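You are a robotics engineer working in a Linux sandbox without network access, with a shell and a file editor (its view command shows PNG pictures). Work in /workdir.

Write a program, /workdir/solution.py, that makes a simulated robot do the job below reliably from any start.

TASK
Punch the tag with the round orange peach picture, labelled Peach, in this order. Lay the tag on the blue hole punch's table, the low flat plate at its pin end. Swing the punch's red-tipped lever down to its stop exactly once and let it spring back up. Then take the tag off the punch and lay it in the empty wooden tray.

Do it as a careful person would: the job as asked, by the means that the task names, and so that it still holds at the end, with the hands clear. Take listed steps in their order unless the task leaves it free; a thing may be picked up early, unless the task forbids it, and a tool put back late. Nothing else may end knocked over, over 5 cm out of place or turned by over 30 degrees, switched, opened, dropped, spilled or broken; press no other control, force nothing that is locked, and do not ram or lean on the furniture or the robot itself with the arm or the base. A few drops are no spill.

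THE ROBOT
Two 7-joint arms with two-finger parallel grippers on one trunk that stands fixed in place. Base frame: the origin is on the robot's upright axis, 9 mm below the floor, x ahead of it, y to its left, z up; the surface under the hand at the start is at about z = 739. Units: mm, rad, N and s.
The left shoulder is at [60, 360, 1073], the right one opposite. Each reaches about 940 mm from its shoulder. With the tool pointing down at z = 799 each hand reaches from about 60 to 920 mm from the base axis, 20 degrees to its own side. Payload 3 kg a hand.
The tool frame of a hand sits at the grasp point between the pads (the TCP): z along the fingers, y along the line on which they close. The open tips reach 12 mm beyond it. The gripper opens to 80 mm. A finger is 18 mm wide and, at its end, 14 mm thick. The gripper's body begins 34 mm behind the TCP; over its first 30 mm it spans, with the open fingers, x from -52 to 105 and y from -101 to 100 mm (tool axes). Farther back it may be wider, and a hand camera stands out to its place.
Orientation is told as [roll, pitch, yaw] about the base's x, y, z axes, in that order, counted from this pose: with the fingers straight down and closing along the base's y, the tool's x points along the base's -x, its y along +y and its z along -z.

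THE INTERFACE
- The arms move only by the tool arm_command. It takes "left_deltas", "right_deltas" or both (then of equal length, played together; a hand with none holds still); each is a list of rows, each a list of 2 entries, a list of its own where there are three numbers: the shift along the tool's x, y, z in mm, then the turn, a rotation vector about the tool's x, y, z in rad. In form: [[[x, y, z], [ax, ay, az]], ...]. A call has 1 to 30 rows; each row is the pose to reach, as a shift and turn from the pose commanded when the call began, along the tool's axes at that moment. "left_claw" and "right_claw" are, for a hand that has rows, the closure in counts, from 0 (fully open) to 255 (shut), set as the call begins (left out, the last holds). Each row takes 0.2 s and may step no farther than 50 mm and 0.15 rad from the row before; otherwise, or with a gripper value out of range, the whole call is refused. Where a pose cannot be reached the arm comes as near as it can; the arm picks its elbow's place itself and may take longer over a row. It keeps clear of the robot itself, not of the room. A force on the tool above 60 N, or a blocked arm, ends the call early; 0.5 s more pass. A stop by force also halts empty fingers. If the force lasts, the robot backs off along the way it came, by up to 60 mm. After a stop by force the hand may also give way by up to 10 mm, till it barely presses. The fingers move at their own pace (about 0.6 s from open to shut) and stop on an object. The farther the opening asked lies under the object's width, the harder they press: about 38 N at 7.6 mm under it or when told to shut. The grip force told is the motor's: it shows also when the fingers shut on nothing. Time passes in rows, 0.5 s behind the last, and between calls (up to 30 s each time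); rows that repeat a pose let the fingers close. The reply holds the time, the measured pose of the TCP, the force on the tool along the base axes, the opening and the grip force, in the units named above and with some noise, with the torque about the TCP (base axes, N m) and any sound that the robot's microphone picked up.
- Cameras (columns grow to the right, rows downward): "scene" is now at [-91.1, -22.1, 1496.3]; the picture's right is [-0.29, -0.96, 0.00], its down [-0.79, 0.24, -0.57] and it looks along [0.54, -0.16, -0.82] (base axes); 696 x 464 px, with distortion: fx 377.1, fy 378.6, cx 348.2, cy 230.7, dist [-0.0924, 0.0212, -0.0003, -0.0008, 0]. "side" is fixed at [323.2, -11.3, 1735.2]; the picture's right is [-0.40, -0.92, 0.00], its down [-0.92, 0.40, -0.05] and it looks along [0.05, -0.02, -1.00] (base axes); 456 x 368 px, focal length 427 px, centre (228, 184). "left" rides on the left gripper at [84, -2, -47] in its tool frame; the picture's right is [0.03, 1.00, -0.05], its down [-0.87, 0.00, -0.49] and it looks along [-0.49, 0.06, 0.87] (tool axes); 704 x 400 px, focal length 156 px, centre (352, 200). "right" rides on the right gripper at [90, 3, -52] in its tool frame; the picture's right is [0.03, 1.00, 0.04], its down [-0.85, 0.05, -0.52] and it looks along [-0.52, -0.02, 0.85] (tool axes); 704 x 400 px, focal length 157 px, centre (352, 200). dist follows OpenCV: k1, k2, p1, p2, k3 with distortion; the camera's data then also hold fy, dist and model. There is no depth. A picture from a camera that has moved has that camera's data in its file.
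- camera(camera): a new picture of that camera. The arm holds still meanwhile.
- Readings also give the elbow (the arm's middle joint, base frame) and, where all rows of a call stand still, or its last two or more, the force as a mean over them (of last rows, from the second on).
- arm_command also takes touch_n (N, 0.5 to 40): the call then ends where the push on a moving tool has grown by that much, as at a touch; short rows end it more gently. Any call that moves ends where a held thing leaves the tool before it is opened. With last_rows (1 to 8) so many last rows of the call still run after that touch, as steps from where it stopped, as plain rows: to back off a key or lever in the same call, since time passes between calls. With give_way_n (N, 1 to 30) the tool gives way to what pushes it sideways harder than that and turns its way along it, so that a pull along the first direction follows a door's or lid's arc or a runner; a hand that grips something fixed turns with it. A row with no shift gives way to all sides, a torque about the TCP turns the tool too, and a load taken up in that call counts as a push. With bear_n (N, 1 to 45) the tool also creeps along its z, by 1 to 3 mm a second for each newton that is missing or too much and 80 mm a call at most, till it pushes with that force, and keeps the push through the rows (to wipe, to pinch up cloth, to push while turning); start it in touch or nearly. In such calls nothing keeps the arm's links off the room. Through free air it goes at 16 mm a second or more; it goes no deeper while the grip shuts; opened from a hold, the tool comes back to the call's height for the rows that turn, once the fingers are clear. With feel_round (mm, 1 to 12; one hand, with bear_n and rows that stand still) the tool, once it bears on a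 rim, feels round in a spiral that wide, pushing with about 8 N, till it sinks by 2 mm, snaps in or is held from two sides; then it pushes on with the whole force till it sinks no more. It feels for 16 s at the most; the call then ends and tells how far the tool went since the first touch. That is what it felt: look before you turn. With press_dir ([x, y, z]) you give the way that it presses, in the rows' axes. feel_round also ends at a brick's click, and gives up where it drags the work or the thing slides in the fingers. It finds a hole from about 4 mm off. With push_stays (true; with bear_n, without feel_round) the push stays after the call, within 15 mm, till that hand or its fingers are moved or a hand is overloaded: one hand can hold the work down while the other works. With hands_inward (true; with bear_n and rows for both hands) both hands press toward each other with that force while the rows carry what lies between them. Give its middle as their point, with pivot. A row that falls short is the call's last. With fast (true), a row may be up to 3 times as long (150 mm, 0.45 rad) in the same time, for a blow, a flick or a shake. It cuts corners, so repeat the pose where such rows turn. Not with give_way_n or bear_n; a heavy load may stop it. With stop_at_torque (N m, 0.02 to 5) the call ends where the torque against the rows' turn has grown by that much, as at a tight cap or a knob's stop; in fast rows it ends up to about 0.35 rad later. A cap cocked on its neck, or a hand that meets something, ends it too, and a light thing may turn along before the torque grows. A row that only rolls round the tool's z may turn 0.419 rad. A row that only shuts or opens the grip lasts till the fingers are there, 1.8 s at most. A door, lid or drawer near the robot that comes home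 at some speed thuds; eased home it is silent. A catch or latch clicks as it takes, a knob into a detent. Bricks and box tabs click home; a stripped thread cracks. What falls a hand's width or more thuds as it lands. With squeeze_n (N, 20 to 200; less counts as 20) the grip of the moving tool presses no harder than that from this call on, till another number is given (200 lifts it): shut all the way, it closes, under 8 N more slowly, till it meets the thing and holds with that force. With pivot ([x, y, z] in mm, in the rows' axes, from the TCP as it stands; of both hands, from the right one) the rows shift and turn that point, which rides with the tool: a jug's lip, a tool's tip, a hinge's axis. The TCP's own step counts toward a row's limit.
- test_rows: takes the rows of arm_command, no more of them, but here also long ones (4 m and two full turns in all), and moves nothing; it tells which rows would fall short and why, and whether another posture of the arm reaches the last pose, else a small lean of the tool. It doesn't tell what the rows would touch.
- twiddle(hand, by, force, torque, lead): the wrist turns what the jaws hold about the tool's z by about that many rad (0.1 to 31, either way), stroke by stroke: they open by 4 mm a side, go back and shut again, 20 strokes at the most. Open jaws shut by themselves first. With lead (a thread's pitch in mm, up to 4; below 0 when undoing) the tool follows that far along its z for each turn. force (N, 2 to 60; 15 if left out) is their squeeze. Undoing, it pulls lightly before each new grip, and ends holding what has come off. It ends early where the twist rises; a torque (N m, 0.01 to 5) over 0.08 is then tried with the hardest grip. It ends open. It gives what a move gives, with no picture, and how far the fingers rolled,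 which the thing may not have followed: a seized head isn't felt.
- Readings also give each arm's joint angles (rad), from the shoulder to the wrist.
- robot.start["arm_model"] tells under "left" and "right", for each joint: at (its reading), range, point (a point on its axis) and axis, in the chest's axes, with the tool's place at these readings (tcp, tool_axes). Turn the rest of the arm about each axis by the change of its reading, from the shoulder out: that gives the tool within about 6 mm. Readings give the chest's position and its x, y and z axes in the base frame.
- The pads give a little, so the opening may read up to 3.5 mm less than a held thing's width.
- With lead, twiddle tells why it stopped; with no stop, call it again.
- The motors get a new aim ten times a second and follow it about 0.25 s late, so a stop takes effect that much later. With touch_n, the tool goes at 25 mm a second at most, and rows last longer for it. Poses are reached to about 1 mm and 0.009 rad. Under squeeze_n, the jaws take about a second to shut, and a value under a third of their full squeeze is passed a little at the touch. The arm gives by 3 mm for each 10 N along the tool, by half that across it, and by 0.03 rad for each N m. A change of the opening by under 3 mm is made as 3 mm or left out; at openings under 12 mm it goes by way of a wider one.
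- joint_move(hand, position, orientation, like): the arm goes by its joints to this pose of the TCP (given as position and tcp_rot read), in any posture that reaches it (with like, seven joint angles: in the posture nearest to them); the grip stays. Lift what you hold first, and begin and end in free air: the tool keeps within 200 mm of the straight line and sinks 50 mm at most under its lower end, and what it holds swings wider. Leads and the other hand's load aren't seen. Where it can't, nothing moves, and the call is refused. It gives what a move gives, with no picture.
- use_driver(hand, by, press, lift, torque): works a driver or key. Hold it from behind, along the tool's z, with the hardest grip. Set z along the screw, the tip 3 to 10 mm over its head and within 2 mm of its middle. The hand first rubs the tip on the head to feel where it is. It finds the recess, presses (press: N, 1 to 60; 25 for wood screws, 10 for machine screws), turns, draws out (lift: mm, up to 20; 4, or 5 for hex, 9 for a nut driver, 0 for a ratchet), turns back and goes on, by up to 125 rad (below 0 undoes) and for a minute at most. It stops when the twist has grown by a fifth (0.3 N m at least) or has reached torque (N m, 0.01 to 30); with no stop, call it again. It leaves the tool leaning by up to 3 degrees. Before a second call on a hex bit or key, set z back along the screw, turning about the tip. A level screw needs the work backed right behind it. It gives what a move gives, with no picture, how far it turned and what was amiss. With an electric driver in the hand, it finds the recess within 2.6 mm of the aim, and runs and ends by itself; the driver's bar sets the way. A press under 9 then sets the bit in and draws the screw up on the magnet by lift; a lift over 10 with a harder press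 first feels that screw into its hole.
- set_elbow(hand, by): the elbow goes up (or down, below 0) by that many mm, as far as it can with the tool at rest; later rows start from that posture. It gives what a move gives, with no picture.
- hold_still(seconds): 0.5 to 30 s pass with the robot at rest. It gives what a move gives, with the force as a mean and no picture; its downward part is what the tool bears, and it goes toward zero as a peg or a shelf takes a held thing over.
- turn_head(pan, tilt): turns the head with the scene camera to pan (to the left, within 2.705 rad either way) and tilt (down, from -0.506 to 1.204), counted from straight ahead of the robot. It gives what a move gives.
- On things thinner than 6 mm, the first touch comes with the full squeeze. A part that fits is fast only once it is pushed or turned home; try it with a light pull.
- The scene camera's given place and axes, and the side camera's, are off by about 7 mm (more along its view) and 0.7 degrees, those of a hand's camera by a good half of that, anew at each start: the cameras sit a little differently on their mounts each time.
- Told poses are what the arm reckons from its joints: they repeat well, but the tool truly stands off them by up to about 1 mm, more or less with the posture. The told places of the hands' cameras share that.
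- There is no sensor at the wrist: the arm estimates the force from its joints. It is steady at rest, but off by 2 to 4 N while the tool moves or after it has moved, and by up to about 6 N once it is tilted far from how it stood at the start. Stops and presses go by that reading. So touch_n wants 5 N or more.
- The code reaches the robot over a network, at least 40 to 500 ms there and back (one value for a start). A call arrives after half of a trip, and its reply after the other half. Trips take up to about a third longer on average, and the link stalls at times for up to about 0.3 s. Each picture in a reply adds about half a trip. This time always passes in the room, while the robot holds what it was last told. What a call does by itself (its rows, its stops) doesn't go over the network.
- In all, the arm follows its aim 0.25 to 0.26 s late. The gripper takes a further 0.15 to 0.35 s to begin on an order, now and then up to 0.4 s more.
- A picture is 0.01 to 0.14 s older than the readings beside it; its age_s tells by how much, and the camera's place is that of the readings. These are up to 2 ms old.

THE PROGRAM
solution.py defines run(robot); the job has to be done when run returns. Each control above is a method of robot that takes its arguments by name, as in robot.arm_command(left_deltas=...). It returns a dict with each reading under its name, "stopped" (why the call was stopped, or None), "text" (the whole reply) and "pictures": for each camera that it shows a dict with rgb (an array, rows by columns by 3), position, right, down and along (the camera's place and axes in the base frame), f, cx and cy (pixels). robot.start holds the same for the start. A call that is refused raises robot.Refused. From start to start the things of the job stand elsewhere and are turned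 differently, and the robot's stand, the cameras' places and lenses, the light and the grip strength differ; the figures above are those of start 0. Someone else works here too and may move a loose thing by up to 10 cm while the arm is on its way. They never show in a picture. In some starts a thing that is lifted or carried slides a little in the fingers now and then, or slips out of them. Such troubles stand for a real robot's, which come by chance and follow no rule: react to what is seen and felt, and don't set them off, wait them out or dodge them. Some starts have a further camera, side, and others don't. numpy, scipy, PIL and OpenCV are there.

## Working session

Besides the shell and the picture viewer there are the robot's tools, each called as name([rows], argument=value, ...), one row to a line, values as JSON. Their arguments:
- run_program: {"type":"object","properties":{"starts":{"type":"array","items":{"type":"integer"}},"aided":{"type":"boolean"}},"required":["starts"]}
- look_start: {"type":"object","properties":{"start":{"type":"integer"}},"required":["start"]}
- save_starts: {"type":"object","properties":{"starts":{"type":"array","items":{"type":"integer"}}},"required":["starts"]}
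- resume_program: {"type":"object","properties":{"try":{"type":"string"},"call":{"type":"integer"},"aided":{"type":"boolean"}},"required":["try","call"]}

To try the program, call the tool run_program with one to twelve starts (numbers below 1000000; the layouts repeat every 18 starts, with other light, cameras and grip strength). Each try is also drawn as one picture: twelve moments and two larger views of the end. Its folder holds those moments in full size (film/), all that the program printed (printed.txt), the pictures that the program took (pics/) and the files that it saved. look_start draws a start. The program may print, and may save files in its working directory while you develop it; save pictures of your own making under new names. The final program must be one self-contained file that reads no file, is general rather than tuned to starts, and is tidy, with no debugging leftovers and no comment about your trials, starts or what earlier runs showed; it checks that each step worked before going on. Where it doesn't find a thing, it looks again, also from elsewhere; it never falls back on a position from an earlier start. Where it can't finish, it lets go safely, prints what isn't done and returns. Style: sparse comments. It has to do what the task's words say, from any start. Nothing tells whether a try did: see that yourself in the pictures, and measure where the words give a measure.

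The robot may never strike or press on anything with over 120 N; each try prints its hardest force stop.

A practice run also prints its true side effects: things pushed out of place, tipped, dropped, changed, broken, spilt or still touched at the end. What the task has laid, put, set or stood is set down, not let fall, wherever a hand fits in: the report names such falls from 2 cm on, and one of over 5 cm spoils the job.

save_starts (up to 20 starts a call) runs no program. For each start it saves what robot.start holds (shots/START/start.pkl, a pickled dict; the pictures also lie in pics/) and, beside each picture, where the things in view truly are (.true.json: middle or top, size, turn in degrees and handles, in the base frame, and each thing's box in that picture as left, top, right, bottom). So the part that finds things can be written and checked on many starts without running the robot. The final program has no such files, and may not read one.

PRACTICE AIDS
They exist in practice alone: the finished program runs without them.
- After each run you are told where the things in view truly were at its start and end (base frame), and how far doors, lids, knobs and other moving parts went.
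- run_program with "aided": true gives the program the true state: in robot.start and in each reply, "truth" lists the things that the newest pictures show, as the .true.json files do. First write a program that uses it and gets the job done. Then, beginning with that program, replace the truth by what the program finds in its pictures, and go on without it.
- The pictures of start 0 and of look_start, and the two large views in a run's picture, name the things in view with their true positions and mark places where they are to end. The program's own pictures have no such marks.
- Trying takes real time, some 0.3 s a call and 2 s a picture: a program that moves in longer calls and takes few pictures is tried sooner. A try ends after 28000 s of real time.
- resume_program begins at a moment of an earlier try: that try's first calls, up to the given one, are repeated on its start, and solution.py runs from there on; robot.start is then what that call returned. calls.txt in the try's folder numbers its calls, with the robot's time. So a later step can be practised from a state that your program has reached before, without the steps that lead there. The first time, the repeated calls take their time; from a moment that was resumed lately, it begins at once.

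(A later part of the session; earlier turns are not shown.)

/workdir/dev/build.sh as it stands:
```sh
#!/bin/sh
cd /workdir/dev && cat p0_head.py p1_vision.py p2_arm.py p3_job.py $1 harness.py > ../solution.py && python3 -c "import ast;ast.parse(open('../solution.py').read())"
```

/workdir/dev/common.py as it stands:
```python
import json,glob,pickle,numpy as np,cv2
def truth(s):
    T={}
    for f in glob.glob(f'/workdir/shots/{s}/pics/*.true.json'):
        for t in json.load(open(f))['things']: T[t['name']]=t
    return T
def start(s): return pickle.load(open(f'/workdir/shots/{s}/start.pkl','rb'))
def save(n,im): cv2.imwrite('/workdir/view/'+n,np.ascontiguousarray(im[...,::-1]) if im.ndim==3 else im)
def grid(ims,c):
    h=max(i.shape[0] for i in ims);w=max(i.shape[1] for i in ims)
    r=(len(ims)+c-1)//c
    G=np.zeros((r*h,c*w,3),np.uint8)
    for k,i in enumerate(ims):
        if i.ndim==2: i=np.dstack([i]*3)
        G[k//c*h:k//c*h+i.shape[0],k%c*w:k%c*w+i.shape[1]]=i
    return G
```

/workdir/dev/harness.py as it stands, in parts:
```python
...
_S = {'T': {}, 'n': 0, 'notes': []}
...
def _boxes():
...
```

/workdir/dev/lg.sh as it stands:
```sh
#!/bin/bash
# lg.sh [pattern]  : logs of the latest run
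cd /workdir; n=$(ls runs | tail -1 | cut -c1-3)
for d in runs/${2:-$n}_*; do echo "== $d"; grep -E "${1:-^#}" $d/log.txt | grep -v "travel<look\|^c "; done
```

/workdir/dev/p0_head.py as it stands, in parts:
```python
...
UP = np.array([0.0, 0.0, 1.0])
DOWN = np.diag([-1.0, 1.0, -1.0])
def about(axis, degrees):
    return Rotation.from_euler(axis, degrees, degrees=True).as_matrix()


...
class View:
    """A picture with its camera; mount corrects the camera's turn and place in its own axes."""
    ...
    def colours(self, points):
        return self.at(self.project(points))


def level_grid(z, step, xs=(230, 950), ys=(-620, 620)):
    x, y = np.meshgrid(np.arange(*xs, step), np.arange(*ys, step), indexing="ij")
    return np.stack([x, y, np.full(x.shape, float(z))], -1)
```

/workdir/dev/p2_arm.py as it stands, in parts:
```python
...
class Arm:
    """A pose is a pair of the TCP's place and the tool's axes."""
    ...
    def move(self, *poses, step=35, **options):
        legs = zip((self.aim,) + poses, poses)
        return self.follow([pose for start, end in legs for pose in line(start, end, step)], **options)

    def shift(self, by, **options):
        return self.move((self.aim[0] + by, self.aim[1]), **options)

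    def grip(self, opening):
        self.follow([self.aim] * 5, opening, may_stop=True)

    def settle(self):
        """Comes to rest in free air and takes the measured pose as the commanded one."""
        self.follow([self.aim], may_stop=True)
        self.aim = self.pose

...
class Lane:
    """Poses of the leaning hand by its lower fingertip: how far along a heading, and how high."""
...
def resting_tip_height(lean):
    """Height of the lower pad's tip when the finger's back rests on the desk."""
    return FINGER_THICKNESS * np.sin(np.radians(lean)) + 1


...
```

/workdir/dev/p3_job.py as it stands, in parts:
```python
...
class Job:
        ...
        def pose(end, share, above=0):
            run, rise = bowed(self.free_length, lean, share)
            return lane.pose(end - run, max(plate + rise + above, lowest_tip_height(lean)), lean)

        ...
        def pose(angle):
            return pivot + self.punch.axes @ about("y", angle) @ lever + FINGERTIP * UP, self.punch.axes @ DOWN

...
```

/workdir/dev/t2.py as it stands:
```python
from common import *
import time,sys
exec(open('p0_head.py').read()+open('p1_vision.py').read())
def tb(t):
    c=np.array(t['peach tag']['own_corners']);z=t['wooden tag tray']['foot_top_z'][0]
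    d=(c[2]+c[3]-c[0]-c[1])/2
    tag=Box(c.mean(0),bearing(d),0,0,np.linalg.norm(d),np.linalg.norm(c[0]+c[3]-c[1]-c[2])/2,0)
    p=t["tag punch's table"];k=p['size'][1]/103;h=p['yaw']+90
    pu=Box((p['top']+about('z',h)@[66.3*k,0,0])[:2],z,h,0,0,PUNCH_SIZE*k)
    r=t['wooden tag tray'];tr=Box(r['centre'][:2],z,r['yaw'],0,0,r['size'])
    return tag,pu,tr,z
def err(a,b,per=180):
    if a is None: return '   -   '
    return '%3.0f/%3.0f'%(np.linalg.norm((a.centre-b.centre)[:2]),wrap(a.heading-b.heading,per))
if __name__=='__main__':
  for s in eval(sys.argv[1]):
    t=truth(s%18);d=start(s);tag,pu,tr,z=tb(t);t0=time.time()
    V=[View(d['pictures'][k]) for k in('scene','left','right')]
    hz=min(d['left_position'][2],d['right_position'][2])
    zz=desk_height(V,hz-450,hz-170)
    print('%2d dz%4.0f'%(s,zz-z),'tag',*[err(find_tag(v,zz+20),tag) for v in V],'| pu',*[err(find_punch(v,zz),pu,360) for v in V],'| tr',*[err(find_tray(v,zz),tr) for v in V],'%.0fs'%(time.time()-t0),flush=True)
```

```bash
cd /workdir; dev/lg.sh . | grep -v "^m.*touch_desk"
```

```text
== runs/012_start6
m 1 survey [ 566. -184.  955.] w 80.1 F [-1. -1. -0.] depth -229.6 x 70,-27 y 426,436 z 713,713,713 
m 2 survey [430. -80. 954.] w 0.0 F [ 1. -1.  0.] depth -229.4 x -64,-162 y 323,333 z 19,19,19 
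# 24 calib 5 [ 0.    0.    0.    0.37 -1.38  1.  ] 1.00
# 32 punch [1.   0.62 0.9  0.56]
# 32 survey tag err [ 0.3  0.   0.7 -0.3  0.8] punch err [-2.2 -1.4  1.2  0.4 -1.8] desk err 1.2
m 34 travel<reach_under [496. 243. 766.] w 65.6 F [ 1. -1.  2.] depth -25.9 x 0,-1 y 37,-32 z 19,19,19 
m 35 travel<reach_under [496. 243. 766.] w 65.6 F [ 1. -1.  2.] depth -25.8 x -0,-1 y 37,-32 z 19,19,19 
# 38 touch True -1.27 [-0.3 -1.9  2.7]
# 39 last look [1.   0.81 1.   1.  ] [ 0.35  1.02  0.   -0.17  0.    0.    0.    0.    0.  ]
# 39 under tag err [ 0.6  1.1  0.7 -0.4  0.8] punch err [-2.2 -1.4  1.2  0.4 -1.8] desk err -0.1
m 40 scoop [520. 246. 737.] w 65.6 F [-0.  0.  2.] depth 10.4 x 2,1 y 32,-37 z 19,19,19 
m 41 scoop [520. 246. 737.] w 1.0 F [-0.  0.  3.] depth 3.6 x 1,2 y 1,-48 z 36,21,12 
m 42 scoop [520. 246. 805.] w 1.0 F [-0.  0.  1.] depth 3.8 x 0,2 y 0,5 z 105,69,33 
m 43 scoop [450. 241. 805.] w 1.0 F [ 1. -0.  2.] depth 3.7 x 1,2 y 1,5 z 105,69,33 
m 45 travel<insert [422.  85. 794.] w 1.0 F [-0. -0.  1.] depth 3.7 x 1,2 y 0,4 z 94,59,22 
m 46 travel<insert [423.  85. 794.] w 1.0 F [ 0. -0.  2.] depth 3.7 x 1,2 y 0,4 z 94,58,22 
# 47 punch again [1.   0.71 0.88 0.38] [ 0.92 -0.64  0.    0.34  0.    0.    0.    0.    0.  ]
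m 48 insert [418.  84. 736.] w 1.0 F [1. 0. 2.] depth 3.8 x 1,2 y 1,-47 z 36,18,11 
m 50 insert [469.  86. 737.] w 1.0 F [1. 0. 4.] depth 3.7 x 1,2 y 2,-46 z 36,18,11 
m 51 insert [469.  86. 737.] w 20.1 F [1. 0. 3.] depth 0.4 x 1,1 y 10,-46 z 28,18,11 
m 52 insert [469.  86. 737.] w 55.9 F [1. 0. 4.] depth -10.0 x 1,1 y 23,-46 z 11,11,11 
m 53 insert [448.  86. 737.] w 55.9 F [ 2. -0.  2.] depth -24.2 x 2,2 y 9,-60 z 11,11,11 
m 54 insert [448.  85. 766.] w 55.9 F [ 1. -1.  1.] depth -45.2 x 1,2 y 29,-40 z 11,11,11 
# 55 seated tag err [ 0.1 -1.2  1.5 -1.   0.7] punch err [-2.2 -1.4  1.2  0.4 -1.8] desk err -0.1 [1.   0.44 1.   0.5 ] [-2.02  3.34 -1.25] 0.54
m 57 travel<swing_lever [636.  91. 822.] w 0.0 F [ 0. -1.  0.] depth -105.2 x 168,70 y -1,-1 z 11,11,11 
m 58 travel<swing_lever [635.  91. 822.] w 0.0 F [ 0. -1.  0.] depth -104.8 x 168,70 y -1,-1 z 11,11,11 
m 60 swing_lever [632.  89. 789.] w 0.0 F [1. 0. 1.] depth -72.0 x 164,66 y -0,-1 z 11,11,11 
m 61 swing_lever [634.  90. 782.] w 0.0 F [ 0. -0.  2.] depth -65.2 x 167,69 y -1,-1 z 11,11,11 
# 61 lever 0.00 -0.11 [ 0.1 -0.2  1.8]
m 62 swing_lever [635.  90. 780.] w 0.0 F [ 1. -0.  2.] depth -63.1 x 168,69 y -0,-1 z 11,11,11 lever 2 
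# 62 lever 1.50 1.08 [ 0.9 -0.3  2. ]
m 63 swing_lever [636.  90. 777.] w 0.0 F [ 1. -1.  2.] depth -60.1 x 168,70 y -1,-1 z 11,11,11 lever 3 
# 63 lever 3.00 2.78 [ 0.9 -1.   2.5]
m 64 swing_lever [636.  90. 775.] w 0.0 F [ 0. -1.  2.] depth -57.4 x 169,71 y -1,-1 z 11,11,11 lever 4 
# 64 lever 4.50 4.30 [ 0.2 -0.6  2.1]
m 65 swing_lever [636.  90. 772.] w 0.0 F [1. 0. 3.] depth -54.6 x 169,71 y -1,-1 z 11,11,11 lever 6 
# 65 lever 6.00 5.86 [0.9 0.2 2.8]
m 66 swing_lever [637.  90. 769.] w 0.0 F [1. 0. 2.] depth -51.6 x 170,72 y -1,-1 z 11,11,11 lever 7 
# 66 lever 7.50 7.53 [0.6 0.4 2.2]
m 67 swing_lever [637.  90. 767.] w 0.0 F [0. 1. 3.] depth -49.0 x 170,72 y -1,-1 z 11,11,11 lever 9 
# 67 lever 9.00 8.75 [0.  0.6 2.7]
m 68 swing_lever [638.  90. 765.] w 0.0 F [0. 1. 4.] depth -47.3 x 170,72 y -1,-1 z 11,11,11 lever 9 
# 68 lever 10.50 9.69 [0.1 0.7 4.3]
m 69 swing_lever [638.  90. 763.] w 0.0 F [-0. -0.  6.] depth -45.7 x 171,73 y -1,-1 z 11,11,11 lever 10 
# 69 lever 12.00 10.57 [-0.5 -0.3  5.8]
m 70 swing_lever [638.  90. 762.] w 0.0 F [-2. -1.  8.] depth -44.2 x 171,73 y -1,-1 z 11,11,11 lever 11 
# 70 lever 13.50 11.28 [-1.6 -0.8  7.9]
m 71 swing_lever [638.  90. 760.] w 0.0 F [-3. -2. 10.] depth -42.3 x 171,73 y -1,-1 z 11,11,11 lever 12 
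# 71 lever 15.00 12.32 [-2.7 -2.   9.5]
m 72 swing_lever [638.  90. 759.] w 0.0 F [-5. -3. 12.] depth -40.8 x 170,73 y -1,-1 z 11,11,11 lever 13 
# 72 lever 16.50 13.15 [-4.7 -2.8 11.5]
m 73 swing_lever [639.  90. 757.] w 0.0 F [-6. -4. 15.] depth -39.1 x 171,73 y -1,-2 z 11,11,11 lever 14 
# 73 lever 18.00 14.08 [-5.7 -4.2 14.8]
m 74 swing_lever [639.  91. 756.] w 0.0 F [-4. -4. 16.] depth -38.3 x 171,73 y -2,-2 z 11,11,11 lever 14 
# 74 lever 19.50 14.62 [-4.2 -4.2 16.3]
m 75 swing_lever [639.  90. 746.] w 0.0 F [-1. -0.  4.] depth -29.5 x 171,73 y -1,-1 z 11,11,11 lever 20  heard: thud
# 75 lever 21.00 19.98 [-0.6 -0.1  4.1]
m 76 swing_lever [638.  90. 744.] w 0.0 F [-1. -0.  6.] depth -27.8 x 170,73 y -1,-1 z 11,11,11 lever 21 
# 76 lever 22.50 20.91 [-0.7 -0.4  6.1]
m 77 swing_lever [638.  90. 744.] w 0.0 F [-0. -2.  9.] depth -27.8 x 170,73 y -1,-1 z 11,11,11 lever 21 
# 77 lever 24.00 20.91 [-0.1 -1.7  9.3]
m 78 swing_lever [638.  90. 744.] w 0.0 F [-2. -4. 15.] depth -27.8 x 170,73 y -1,-1 z 11,11,11 lever 21 
# 78 lever 25.50 20.91 [-2.5 -3.8 14.9]
m 79 swing_lever [638.  90. 744.] w 0.0 F [-5. -6. 21.] depth -27.9 x 170,73 y -0,-1 z 11,11,11 lever 21 
# 79 lever 27.00 20.96 [-5.  -6.  20.9]
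m 80 swing_lever [629.  90. 796.] w 0.0 F [-0. -0. -1.] depth -79.8 x 161,63 y -1,-2 z 11,11,11 
m 81 swing_lever [629.  89. 826.] w 0.0 F [ 1. -0.  0.] depth -109.2 x 162,64 y 0,-1 z 11,11,11 
# 86 tray tag err [ 0.1 -1.2  1.5 -1.   0.7] punch err [-2.2 -0.4  1.2  0.4 -1.8] tray err [-0.2 -1.1 -0.1 -0.5  2.8] desk err -0.1
m 88 travel<reach_under [457.  84. 752.] w 28.1 F [-1.  0.  1.] depth -32.5 x -1,-2 y 18,-62 z 11,11,11 
m 89 travel<reach_under [457.  84. 752.] w 28.1 F [-0.  0.  1.] depth -32.5 x -0,-2 y 18,-62 z 11,11,11 
# 92 touch True 0.03 [ 0.4 -1.   1.9]
# 93 last look [1.   0.44 1.   0.5 ] [ 0.82 -0.63  0.   -1.04  0.    0.    0.    0.    0.  ]
# 93 under tag err [ 1.  -1.8  1.5 -2.   0.7] punch err [-2.2 -0.4  1.2  0.4 -1.8] tray err [-0.2 -1.1 -0.1 -0.5  2.8] desk err -0.1
m 94 draw_out [476.  86. 721.] w 28.1 F [-2.  0.  2.] depth 2.7 x 1,-2 y 13,-65 z 12,14,11 
m 95 draw_out [480.  86. 736.] w 28.1 F [0. 1. 2.] depth 9.7 x 1,-2 y 13,-41 z 32,18,11 
m 96 draw_out [480.  86. 736.] w 1.5 F [0. 0. 3.] depth 14.4 x 2,-1 y 1,-40 z 44,21,11 
m 97 draw_out [425.  85. 736.] w 1.5 F [1. 0. 3.] depth 14.5 x 1,-2 y 1,-41 z 43,20,11 
m 98 draw_out [395.  86. 801.] w 1.5 F [1. 0. 1.] depth 14.5 x 1,-2 y 0,2 z 108,73,36 
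# 99 lay 75.46 45
m 101 travel<lay_down [ 445. -168.  789.] w 1.5 F [-0.  0.  2.] depth 14.9 x 1,-2 y -0,2 z 98,63,28 
m 102 travel<lay_down [ 445. -168.  789.] w 1.5 F [-0.  0.  2.] depth 14.8 x 1,-2 y -0,2 z 98,63,28 
# 103 tray again [1.  0.3 1.  0.5] [ 0.68  1.45  0.   -0.33  0.    0.    0.    0.    0.  ]
m 104 lay_down [ 440. -186.  738.] w 1.5 F [0. 0. 4.] depth 14.4 x 1,-2 y 1,-31 z 45,20,4 
m 105 lay_down [ 440. -186.  738.] w 20.6 F [0. 0. 4.] depth 1.6 x 1,-3 y 9,-39 z 30,16,4 
m 106 lay_down [ 440. -186.  738.] w 32.5 F [0. 0. 4.] depth -14.4 x 0,-3 y 30,-39 z 4,4,4 
m 107 lay_down [ 438. -194.  738.] w 32.5 F [-0. -0.  2.] depth -20.5 x 1,-3 y 24,-45 z 4,4,4 
m 108 lay_down [ 437. -194.  838.] w 32.5 F [-0. -0.  2.] depth -91.2 x 1,-2 y 94,25 z 4,4,4 
```

```bash
cd /workdir/dev; sed -n '30,42p' ../runs/012_start6/calls.txt | cut -c1-120; cat > e7.py <<'E'


def run(robot):
    B = _boxes(); arm = Arm(robot, 'right'); t = B['tag']; desk = _S['T']['wooden tag tray']['foot_top_z'][0]
    Arm(robot, 'left').move((np.array([380, 680, desk + 360]), DOWN))
    edge = t[:3] - about('z', t[3])[:, 0] * t[4] / 2
    lane = Lane(edge, desk, t[3]); w = 28
    arm.move((np.array([430, -80, arm.pose[0][2]]), DOWN), lane.pose(-14, 150, 35, w), lane.pose(-14, 20, 35, w), opening=w); arm.settle()
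    tip = resting_tip_height(35) + .5; H = t[2] - desk
    arm.move(lane.pose(-14, tip, 35, w), step=4)
    x = (H - tip) * .7 + 1.5
    arm.move(lane.pose(x, tip, 35, w), step=4)
    for f in (.25, .5, .75, 1):
        arm.move(lane.pose(x + 6 * f, tip + (24.5 - tip) * f, 35 + 10 * f, w), step=2)
    arm.grip(0)
    arm.shift(68 * UP, step=10)
E
./build.sh e7.py
```

```text
30 44.2 s arm_command
31 45.2 s arm_command
32 45.5 s camera
33 46.0 s test_rows
34 48.9 s arm_command
35 50.0 s arm_command
36 51.4 s arm_command
37 52.4 s arm_command
38 56.0 s arm_command
39 56.3 s camera
40 58.5 s arm_command
41 61.2 s arm_command
42 63.5 s arm_command
```

run_program(starts=[6,3], aided=true)

```text
start 6: the program ran to its end; ended at 23 s after 11 calls; force stops 0; side effects: tag peach is still touched; picture: runs/013_start6/film.png
truly, at the start (base frame, mm): peach tag middle [545.0, 247.0, 713.0], its own corners [[493.0, 271.0, 713.0], [499.0, 214.0, 713.0], [596.0, 223.0, 713.0], [591.0, 281.0, 713.0]], 100% lying open; tag punch's table top [516.0, 88.0, 705.0], turned -89.0 degrees; tag punch lever middle [601.0, 90.0, 755.0], turned to -0.0 degrees (shut 0.0, open 21.0); wooden tag tray middle [449.0, -151.0, 702.0], turned -104.0 degrees; thread tension dial middle [722.0, -390.0, 916.0], turned to 90.0 degrees (shut 0.0, open 180.0); needle bar middle [753.0, -339.0, 826.0], slid to 0.0 (shut -1.0, open 21.0); bobbin cover middle [698.0, -340.0, 767.0], slid to 0.0 (shut 0.0, open 34.0); cream ribbon reel middle [545.0, 247.0, 703.0], turned 92.0 degrees; brown thread bobbin middle [715.0, -340.0, 758.0], turned -88.0 degrees; presser foot middle [766.0, -338.0, 802.0], slid to 5.8 (shut 0.0, open 8.0); accessory drawer middle [743.0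, -277.0, 731.0], slid to 0.0 (shut 0.0, open 52.0); journal page middle [700.0, 363.0, 694.0], its own corners [[628.0, 407.0, 694.0], [636.0, 309.0, 694.0], [773.0, 320.0, 694.0], [765.0, 418.0, 694.0]], 100% lying open; feed dog middle [752.0, -339.0, 766.0], slid to -0.0 (shut -1.0, open 3.0); muslin strip middle [688.0, 222.0, 694.0], its own corners [[633.0, 251.0, 694.0], [630.0, 204.0, 694.0], [742.0, 193.0, 694.0], [745.0, 240.0, 694.0]], 100% lying open; plum tag middle [696.0, -40.0, 694.0], its own corners [[648.0, -10.0, 694.0], [647.0, -67.0, 694.0], [744.0, -70.0, 694.0], [746.0, -12.0, 694.0]], 100% lying open; stitch width dial middle [717.0, -469.0, 887.0], turned to 96.0 degrees (shut 0.0, open 120.0)
truly, at the end (base frame, mm): peach tag middle [550.0, 248.0, 764.0], its own corners [[514.0, 273.0, 799.0], [520.0, 216.0, 800.0], [586.0, 222.0, 728.0], [580.0, 279.0, 727.0]], 73% lying open; tag punch's table top [516.0, 88.0, 705.0], turned -89.0 degrees; tag punch lever middle [601.0, 90.0, 755.0], turned to -0.0 degrees (shut 0.0, open 21.0); wooden tag tray middle [449.0, -151.0, 702.0], turned -104.0 degrees; cream ribbon reel middle [545.0, 247.0, 703.0], turned 92.0 degrees; tag punch middle [580.0, 90.0, 719.0], turned -89.0 degrees; muslin strip middle [688.0, 222.0, 694.0], its own corners [[633.0, 251.0, 694.0], [630.0, 204.0, 694.0], [742.0, 193.0, 694.0], [745.0, 240.0, 694.0]], 100% lying open; apple tag middle [692.0, 115.0, 694.0], its own corners [[643.0, 144.0, 694.0], [643.0, 87.0, 694.0], [741.0, 86.0, 694.0], [741.0, 144.0, 694.0]], 100% lying open; journal page middle [700.0, 363.0, 694.0], its own corners [[628.0, 407.0, 694.0], [636.0, 309.0, 694.0], [773.0, 320.0, 694.0], [765.0, 418.0, 694.0]], 100% lying open; lemon tag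 middle [690.0, 38.0, 694.0], its own corners [[638.0, 60.0, 694.0], [646.0, 2.0, 694.0], [743.0, 15.0, 694.0], [735.0, 73.0, 694.0]], 100% lying open; pear picture middle [814.0, 226.0, 694.0], its own corners [[769.0, 256.0, 694.0], [766.0, 201.0, 694.0], [860.0, 197.0, 694.0], [862.0, 252.0, 694.0]], 100% lying open; cherry picture middle [816.0, 152.0, 694.0], its own corners [[767.0, 174.0, 694.0], [773.0, 119.0, 694.0], [866.0, 129.0, 694.0], [859.0, 185.0, 694.0]], 100% lying open; plum tag middle [696.0, -40.0, 694.0], its own corners [[648.0, -10.0, 694.0], [647.0, -67.0, 694.0], [744.0, -70.0, 694.0], [746.0, -12.0, 694.0]], 100% lying open; beige backing card middle [816.0, 68.0, 694.0], its own corners [[760.0, 97.0, 694.0], [764.0, 32.0, 694.0], [871.0, 39.0, 694.0], [867.0, 104.0, 694.0]], 100% lying open; brown backing card middle [818.0, -16.0, 694.0], its own corners [[765.0, 18.0, 694.0], [763.0, -47.0, 694.0], [871.0, -50.0, 694.0], [872.0, 15.0, 694.0]], 100% lying open; grey cover board middle [944.0, 233.0, 695.0], turned -81.0 degrees
truly, parts that move: tag punch lever turns from 0 (shut) to 21 (open) degrees: -0 at the start, -0 to -0 on the way, -0 at the end; thread tension dial turns from 0 (shut) to 180 (open) degrees: 90 at the start, 90 to 90 on the way, 90 at the end; needle bar slides from -1 (shut) to 21 (open) mm: 0 at the start, 0 to 0 on the way, 0 at the end; bobbin cover slides from 0 (shut) to 34 (open) mm: 0 at the start, 0 to 0 on the way, 0 at the end; presser foot slides from 0 (shut) to 8 (open) mm: 5.8 at the start, 5.8 to 5.8 on the way, 5.8 at the end; accessory drawer slides from 0 (shut) to 52 (open) mm: 0 at the start, 0 to 0 on the way, 0 at the end; feed dog slides from -1 (shut) to 3 (open) mm: -0 at the start, -0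 to -0 on the way, -0 at the end; stitch width dial turns from 0 (shut) to 120 (open) degrees: 96 at the start, 96 to 96 on the way, 96 at the end

start 3: the program ran to its end; ended at 22 s after 11 calls; force stops 0; side effects: tag peach is still touched; picture: runs/013_start3/film.png
truly, at the start (base frame, mm): peach tag middle [430.0, 371.0, 805.0], its own corners [[370.0, 394.0, 805.0], [380.0, 330.0, 805.0], [489.0, 347.0, 805.0], [479.0, 412.0, 805.0]], 100% lying open; tag punch's table top [408.0, 190.0, 795.0], turned -85.0 degrees; tag punch lever middle [504.0, 198.0, 852.0], turned to -0.0 degrees (shut 0.0, open 21.0); wooden tag tray middle [398.0, -62.0, 793.0], turned 47.0 degrees; plum tag middle [620.0, 59.0, 783.0], its own corners [[564.0, 90.0, 783.0], [566.0, 25.0, 783.0], [676.0, 29.0, 783.0], [674.0, 94.0, 783.0]], 100% lying open; tag punch middle [480.0, 196.0, 811.0], turned -85.0 degrees; lemon tag middle [608.0, 146.0, 783.0], its own corners [[548.0, 167.0, 783.0], [560.0, 103.0, 783.0], [668.0, 124.0, 783.0], [656.0, 188.0, 783.0]], 100% lying open; cream ribbon reel middle [430.0, 371.0, 794.0], turned -85.0 degrees; thread take-up link middle [668.0, -271.0, 1061.0], slid to 0.0 (shut -2.0, open 38.0); apple tag middle [604.0, 233.0, 783.0], its own corners [[548.0, 262.0, 783.0], [551.0, 197.0, 783.0], [661.0, 203.0, 783.0], [658.0, 268.0, 783.0]], 100% lying open; accessory drawer middle [690.0, -204.0, 825.0], slid to 0.0 (shut 0.0, open 59.0); brown backing card middle [755.0, 95.0, 783.0], its own corners [[693.0, 129.0, 783.0], [696.0, 56.0, 783.0], [817.0, 60.0, 783.0], [814.0, 134.0, 783.0]], 100% lying open; bobbin cover middle [643.0, -278.0, 865.0], slid to 0.0 (shut 0.0, open 38.0); muslin strip middle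 [591.0, 352.0, 783.0], its own corners [[528.0, 381.0, 783.0], [529.0, 328.0, 783.0], [655.0, 324.0, 783.0], [654.0, 377.0, 783.0]], 100% lying open; thread tension dial middle [674.0, -332.0, 1033.0], turned to 90.0 degrees (shut 0.0, open 180.0); brown thread bobbin middle [663.0, -276.0, 855.0], turned -85.0 degrees
truly, at the end (base frame, mm): peach tag middle [433.0, 370.0, 851.0], its own corners [[390.0, 397.0, 891.0], [400.0, 333.0, 891.0], [475.0, 344.0, 811.0], [465.0, 408.0, 811.0]], 74% lying open; tag punch's table top [408.0, 190.0, 795.0], turned -85.0 degrees; tag punch lever middle [504.0, 198.0, 852.0], turned to -0.0 degrees (shut 0.0, open 21.0); wooden tag tray middle [398.0, -62.0, 793.0], turned 47.0 degrees; cream ribbon reel middle [430.0, 371.0, 794.0], turned -85.0 degrees; tag punch middle [480.0, 196.0, 811.0], turned -85.0 degrees; muslin strip middle [591.0, 352.0, 783.0], its own corners [[528.0, 381.0, 783.0], [529.0, 328.0, 783.0], [655.0, 324.0, 783.0], [654.0, 377.0, 783.0]], 100% lying open; apple tag middle [604.0, 233.0, 783.0], its own corners [[548.0, 262.0, 783.0], [551.0, 197.0, 783.0], [661.0, 203.0, 783.0], [658.0, 268.0, 783.0]], 100% lying open; journal page middle [596.0, 512.0, 783.0], its own corners [[511.0, 556.0, 783.0], [527.0, 447.0, 783.0], [680.0, 469.0, 783.0], [665.0, 578.0, 783.0]], 100% lying open; lemon tag middle [608.0, 146.0, 783.0], its own corners [[548.0, 167.0, 783.0], [560.0, 103.0, 783.0], [668.0, 124.0, 783.0], [656.0, 188.0, 783.0]], 100% lying open; pear picture middle [733.0, 367.0, 783.0], its own corners [[680.0, 397.0, 783.0], [682.0, 334.0, 783.0], [786.0, 336.0, 783.0], [785.0, 399.0, 783.0]], 100% lying open; cherry picture middle [741.0, 283.0, 783.0], its own corners [[684.0, 305.0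, 783.0], [695.0, 243.0, 783.0], [798.0, 261.0, 783.0], [787.0, 323.0, 783.0]], 100% lying open; plum tag middle [620.0, 59.0, 783.0], its own corners [[564.0, 90.0, 783.0], [566.0, 25.0, 783.0], [676.0, 29.0, 783.0], [674.0, 94.0, 783.0]], 100% lying open; beige backing card middle [746.0, 189.0, 783.0], its own corners [[682.0, 218.0, 783.0], [691.0, 145.0, 783.0], [811.0, 160.0, 783.0], [802.0, 233.0, 783.0]], 100% lying open
truly, parts that move: tag punch lever turns from 0 (shut) to 21 (open) degrees: -0 at the start, -0 to -0 on the way, -0 at the end; thread take-up link slides from -2 (shut) to 38 (open) mm: 0 at the start, 0 to 0 on the way, 0 at the end; accessory drawer slides from 0 (shut) to 59 (open) mm: 0 at the start, 0 to 0 on the way, 0 at the end; bobbin cover slides from 0 (shut) to 38 (open) mm: 0 at the start, 0 to 0 on the way, 0 at the end; thread tension dial turns from 0 (shut) to 180 (open) degrees: 90 at the start, 90 to 90 on the way, 90 at the end; presser foot slides from 0 (shut) to 9 (open) mm: 6.5 at the start, 6.5 to 6.5 on the way, 6.5 at the end
```

```bash
cd /workdir; dev/lg.sh . 
```

```text
== runs/013_start3
m 1  [ 484.   33. 1077.] w 80.0 F [-0.  1.  1.] depth -260.1 x 108,-1 y 329,347 z 22,22,22 
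m 2  [365. 360. 820.] w 28.3 F [-0.  2.  0.] depth -6.4 x 0,0 y 1,-90 z 22,22,22 
m 3  [366. 360. 821.] w 28.3 F [-0.  2.  1.] depth -6.5 x -0,0 y 1,-89 z 22,22,22 
m 4  [366. 360. 810.] w 28.3 F [-0.  2.  1.] depth 3.2 x -0,0 y -5,-95 z 22,22,22 
m 5  [390. 364. 810.] w 28.3 F [-0.  2.  1.] depth 15.7 x -0,-1 y 13,-77 z 22,22,22 
m 6  [390. 365. 814.] w 28.3 F [-2.  3.  1.] depth 13.3 x -0,0 y 13,-73 z 24,23,22 
m 7  [392. 365. 818.] w 28.3 F [0. 3. 0.] depth 11.4 x -0,0 y 13,-68 z 26,23,21 
m 8  [392. 365. 822.] w 28.3 F [-1.  3. -0.] depth 11.0 x -0,1 y 13,-62 z 29,24,20 
m 9  [393. 365. 826.] w 28.3 F [-1.  3.  1.] depth 9.9 x -0,0 y 13,-55 z 32,25,19 
m 10  [393. 365. 826.] w 1.5 F [-1.  3.  1.] depth 8.8 x -0,1 y 2,-61 z 39,25,22 
m 11  [393. 364. 893.] w 1.5 F [0. 3. 0.] depth 9.2 x -1,1 y 0,3 z 108,68,28 
== runs/013_start6
m 1  [ 566. -184.  954.] w 80.1 F [-0. -0. -0.] depth -229.4 x 70,-27 y 426,436 z 713,713,713 
m 2  [486. 242. 732.] w 28.1 F [ 1. -0.  2.] depth -9.2 x 0,-0 y 2,-78 z 19,19,19 
m 3  [486. 241. 732.] w 28.1 F [ 1. -0.  2.] depth -9.1 x -0,-1 y 2,-78 z 19,19,19 
m 4  [488. 242. 722.] w 28.1 F [ 0. -1.  2.] depth 0.0 x 0,1 y -2,-82 z 19,19,19 
m 5  [509. 244. 721.] w 28.1 F [-1. -1.  2.] depth 11.2 x 1,0 y 13,-67 z 19,19,19 
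m 6  [510. 244. 725.] w 28.1 F [-1.  0.  1.] depth 9.5 x 1,-0 y 14,-62 z 21,20,18 
m 7  [511. 244. 730.] w 28.1 F [ 0. -0.  1.] depth 8.6 x 1,0 y 14,-56 z 24,21,17 
m 8  [511. 244. 734.] w 28.1 F [-0.  0.  1.] depth 7.8 x 1,0 y 14,-50 z 27,21,16 
m 9  [512. 245. 737.] w 28.1 F [0. 0. 2.] depth 6.9 x 1,1 y 14,-44 z 30,22,14 
m 10  [512. 245. 737.] w 1.0 F [0. 0. 2.] depth 4.4 x 1,1 y 2,-50 z 36,22,16 
m 11  [512. 244. 805.] w 1.0 F [ 1. -1.  1.] depth 4.7 x 0,1 y 1,5 z 106,70,34 
```

```bash
cd /workdir/dev; cat > t3.py <<'E'
from t2 import *
ims=[]
for s in range(18):
    t=truth(s);tag,pu,tr,z=tb(t)
    ds=[start(s+18*i) for i in range(3)];d=next((d for d in ds if 'side' in d['pictures']),None)
    v=View(ds[s%3]['pictures']['scene'])
    g=level_grid(z,4,(130,830),(-580,520))
    ims.append((255*(np.nan_to_num(v.colours(g))/255)**.7).astype(np.uint8)[::-1,::-1])
save('a.png',grid(ims,4))
E
python3 t3.py
```

```text
(no output)
```

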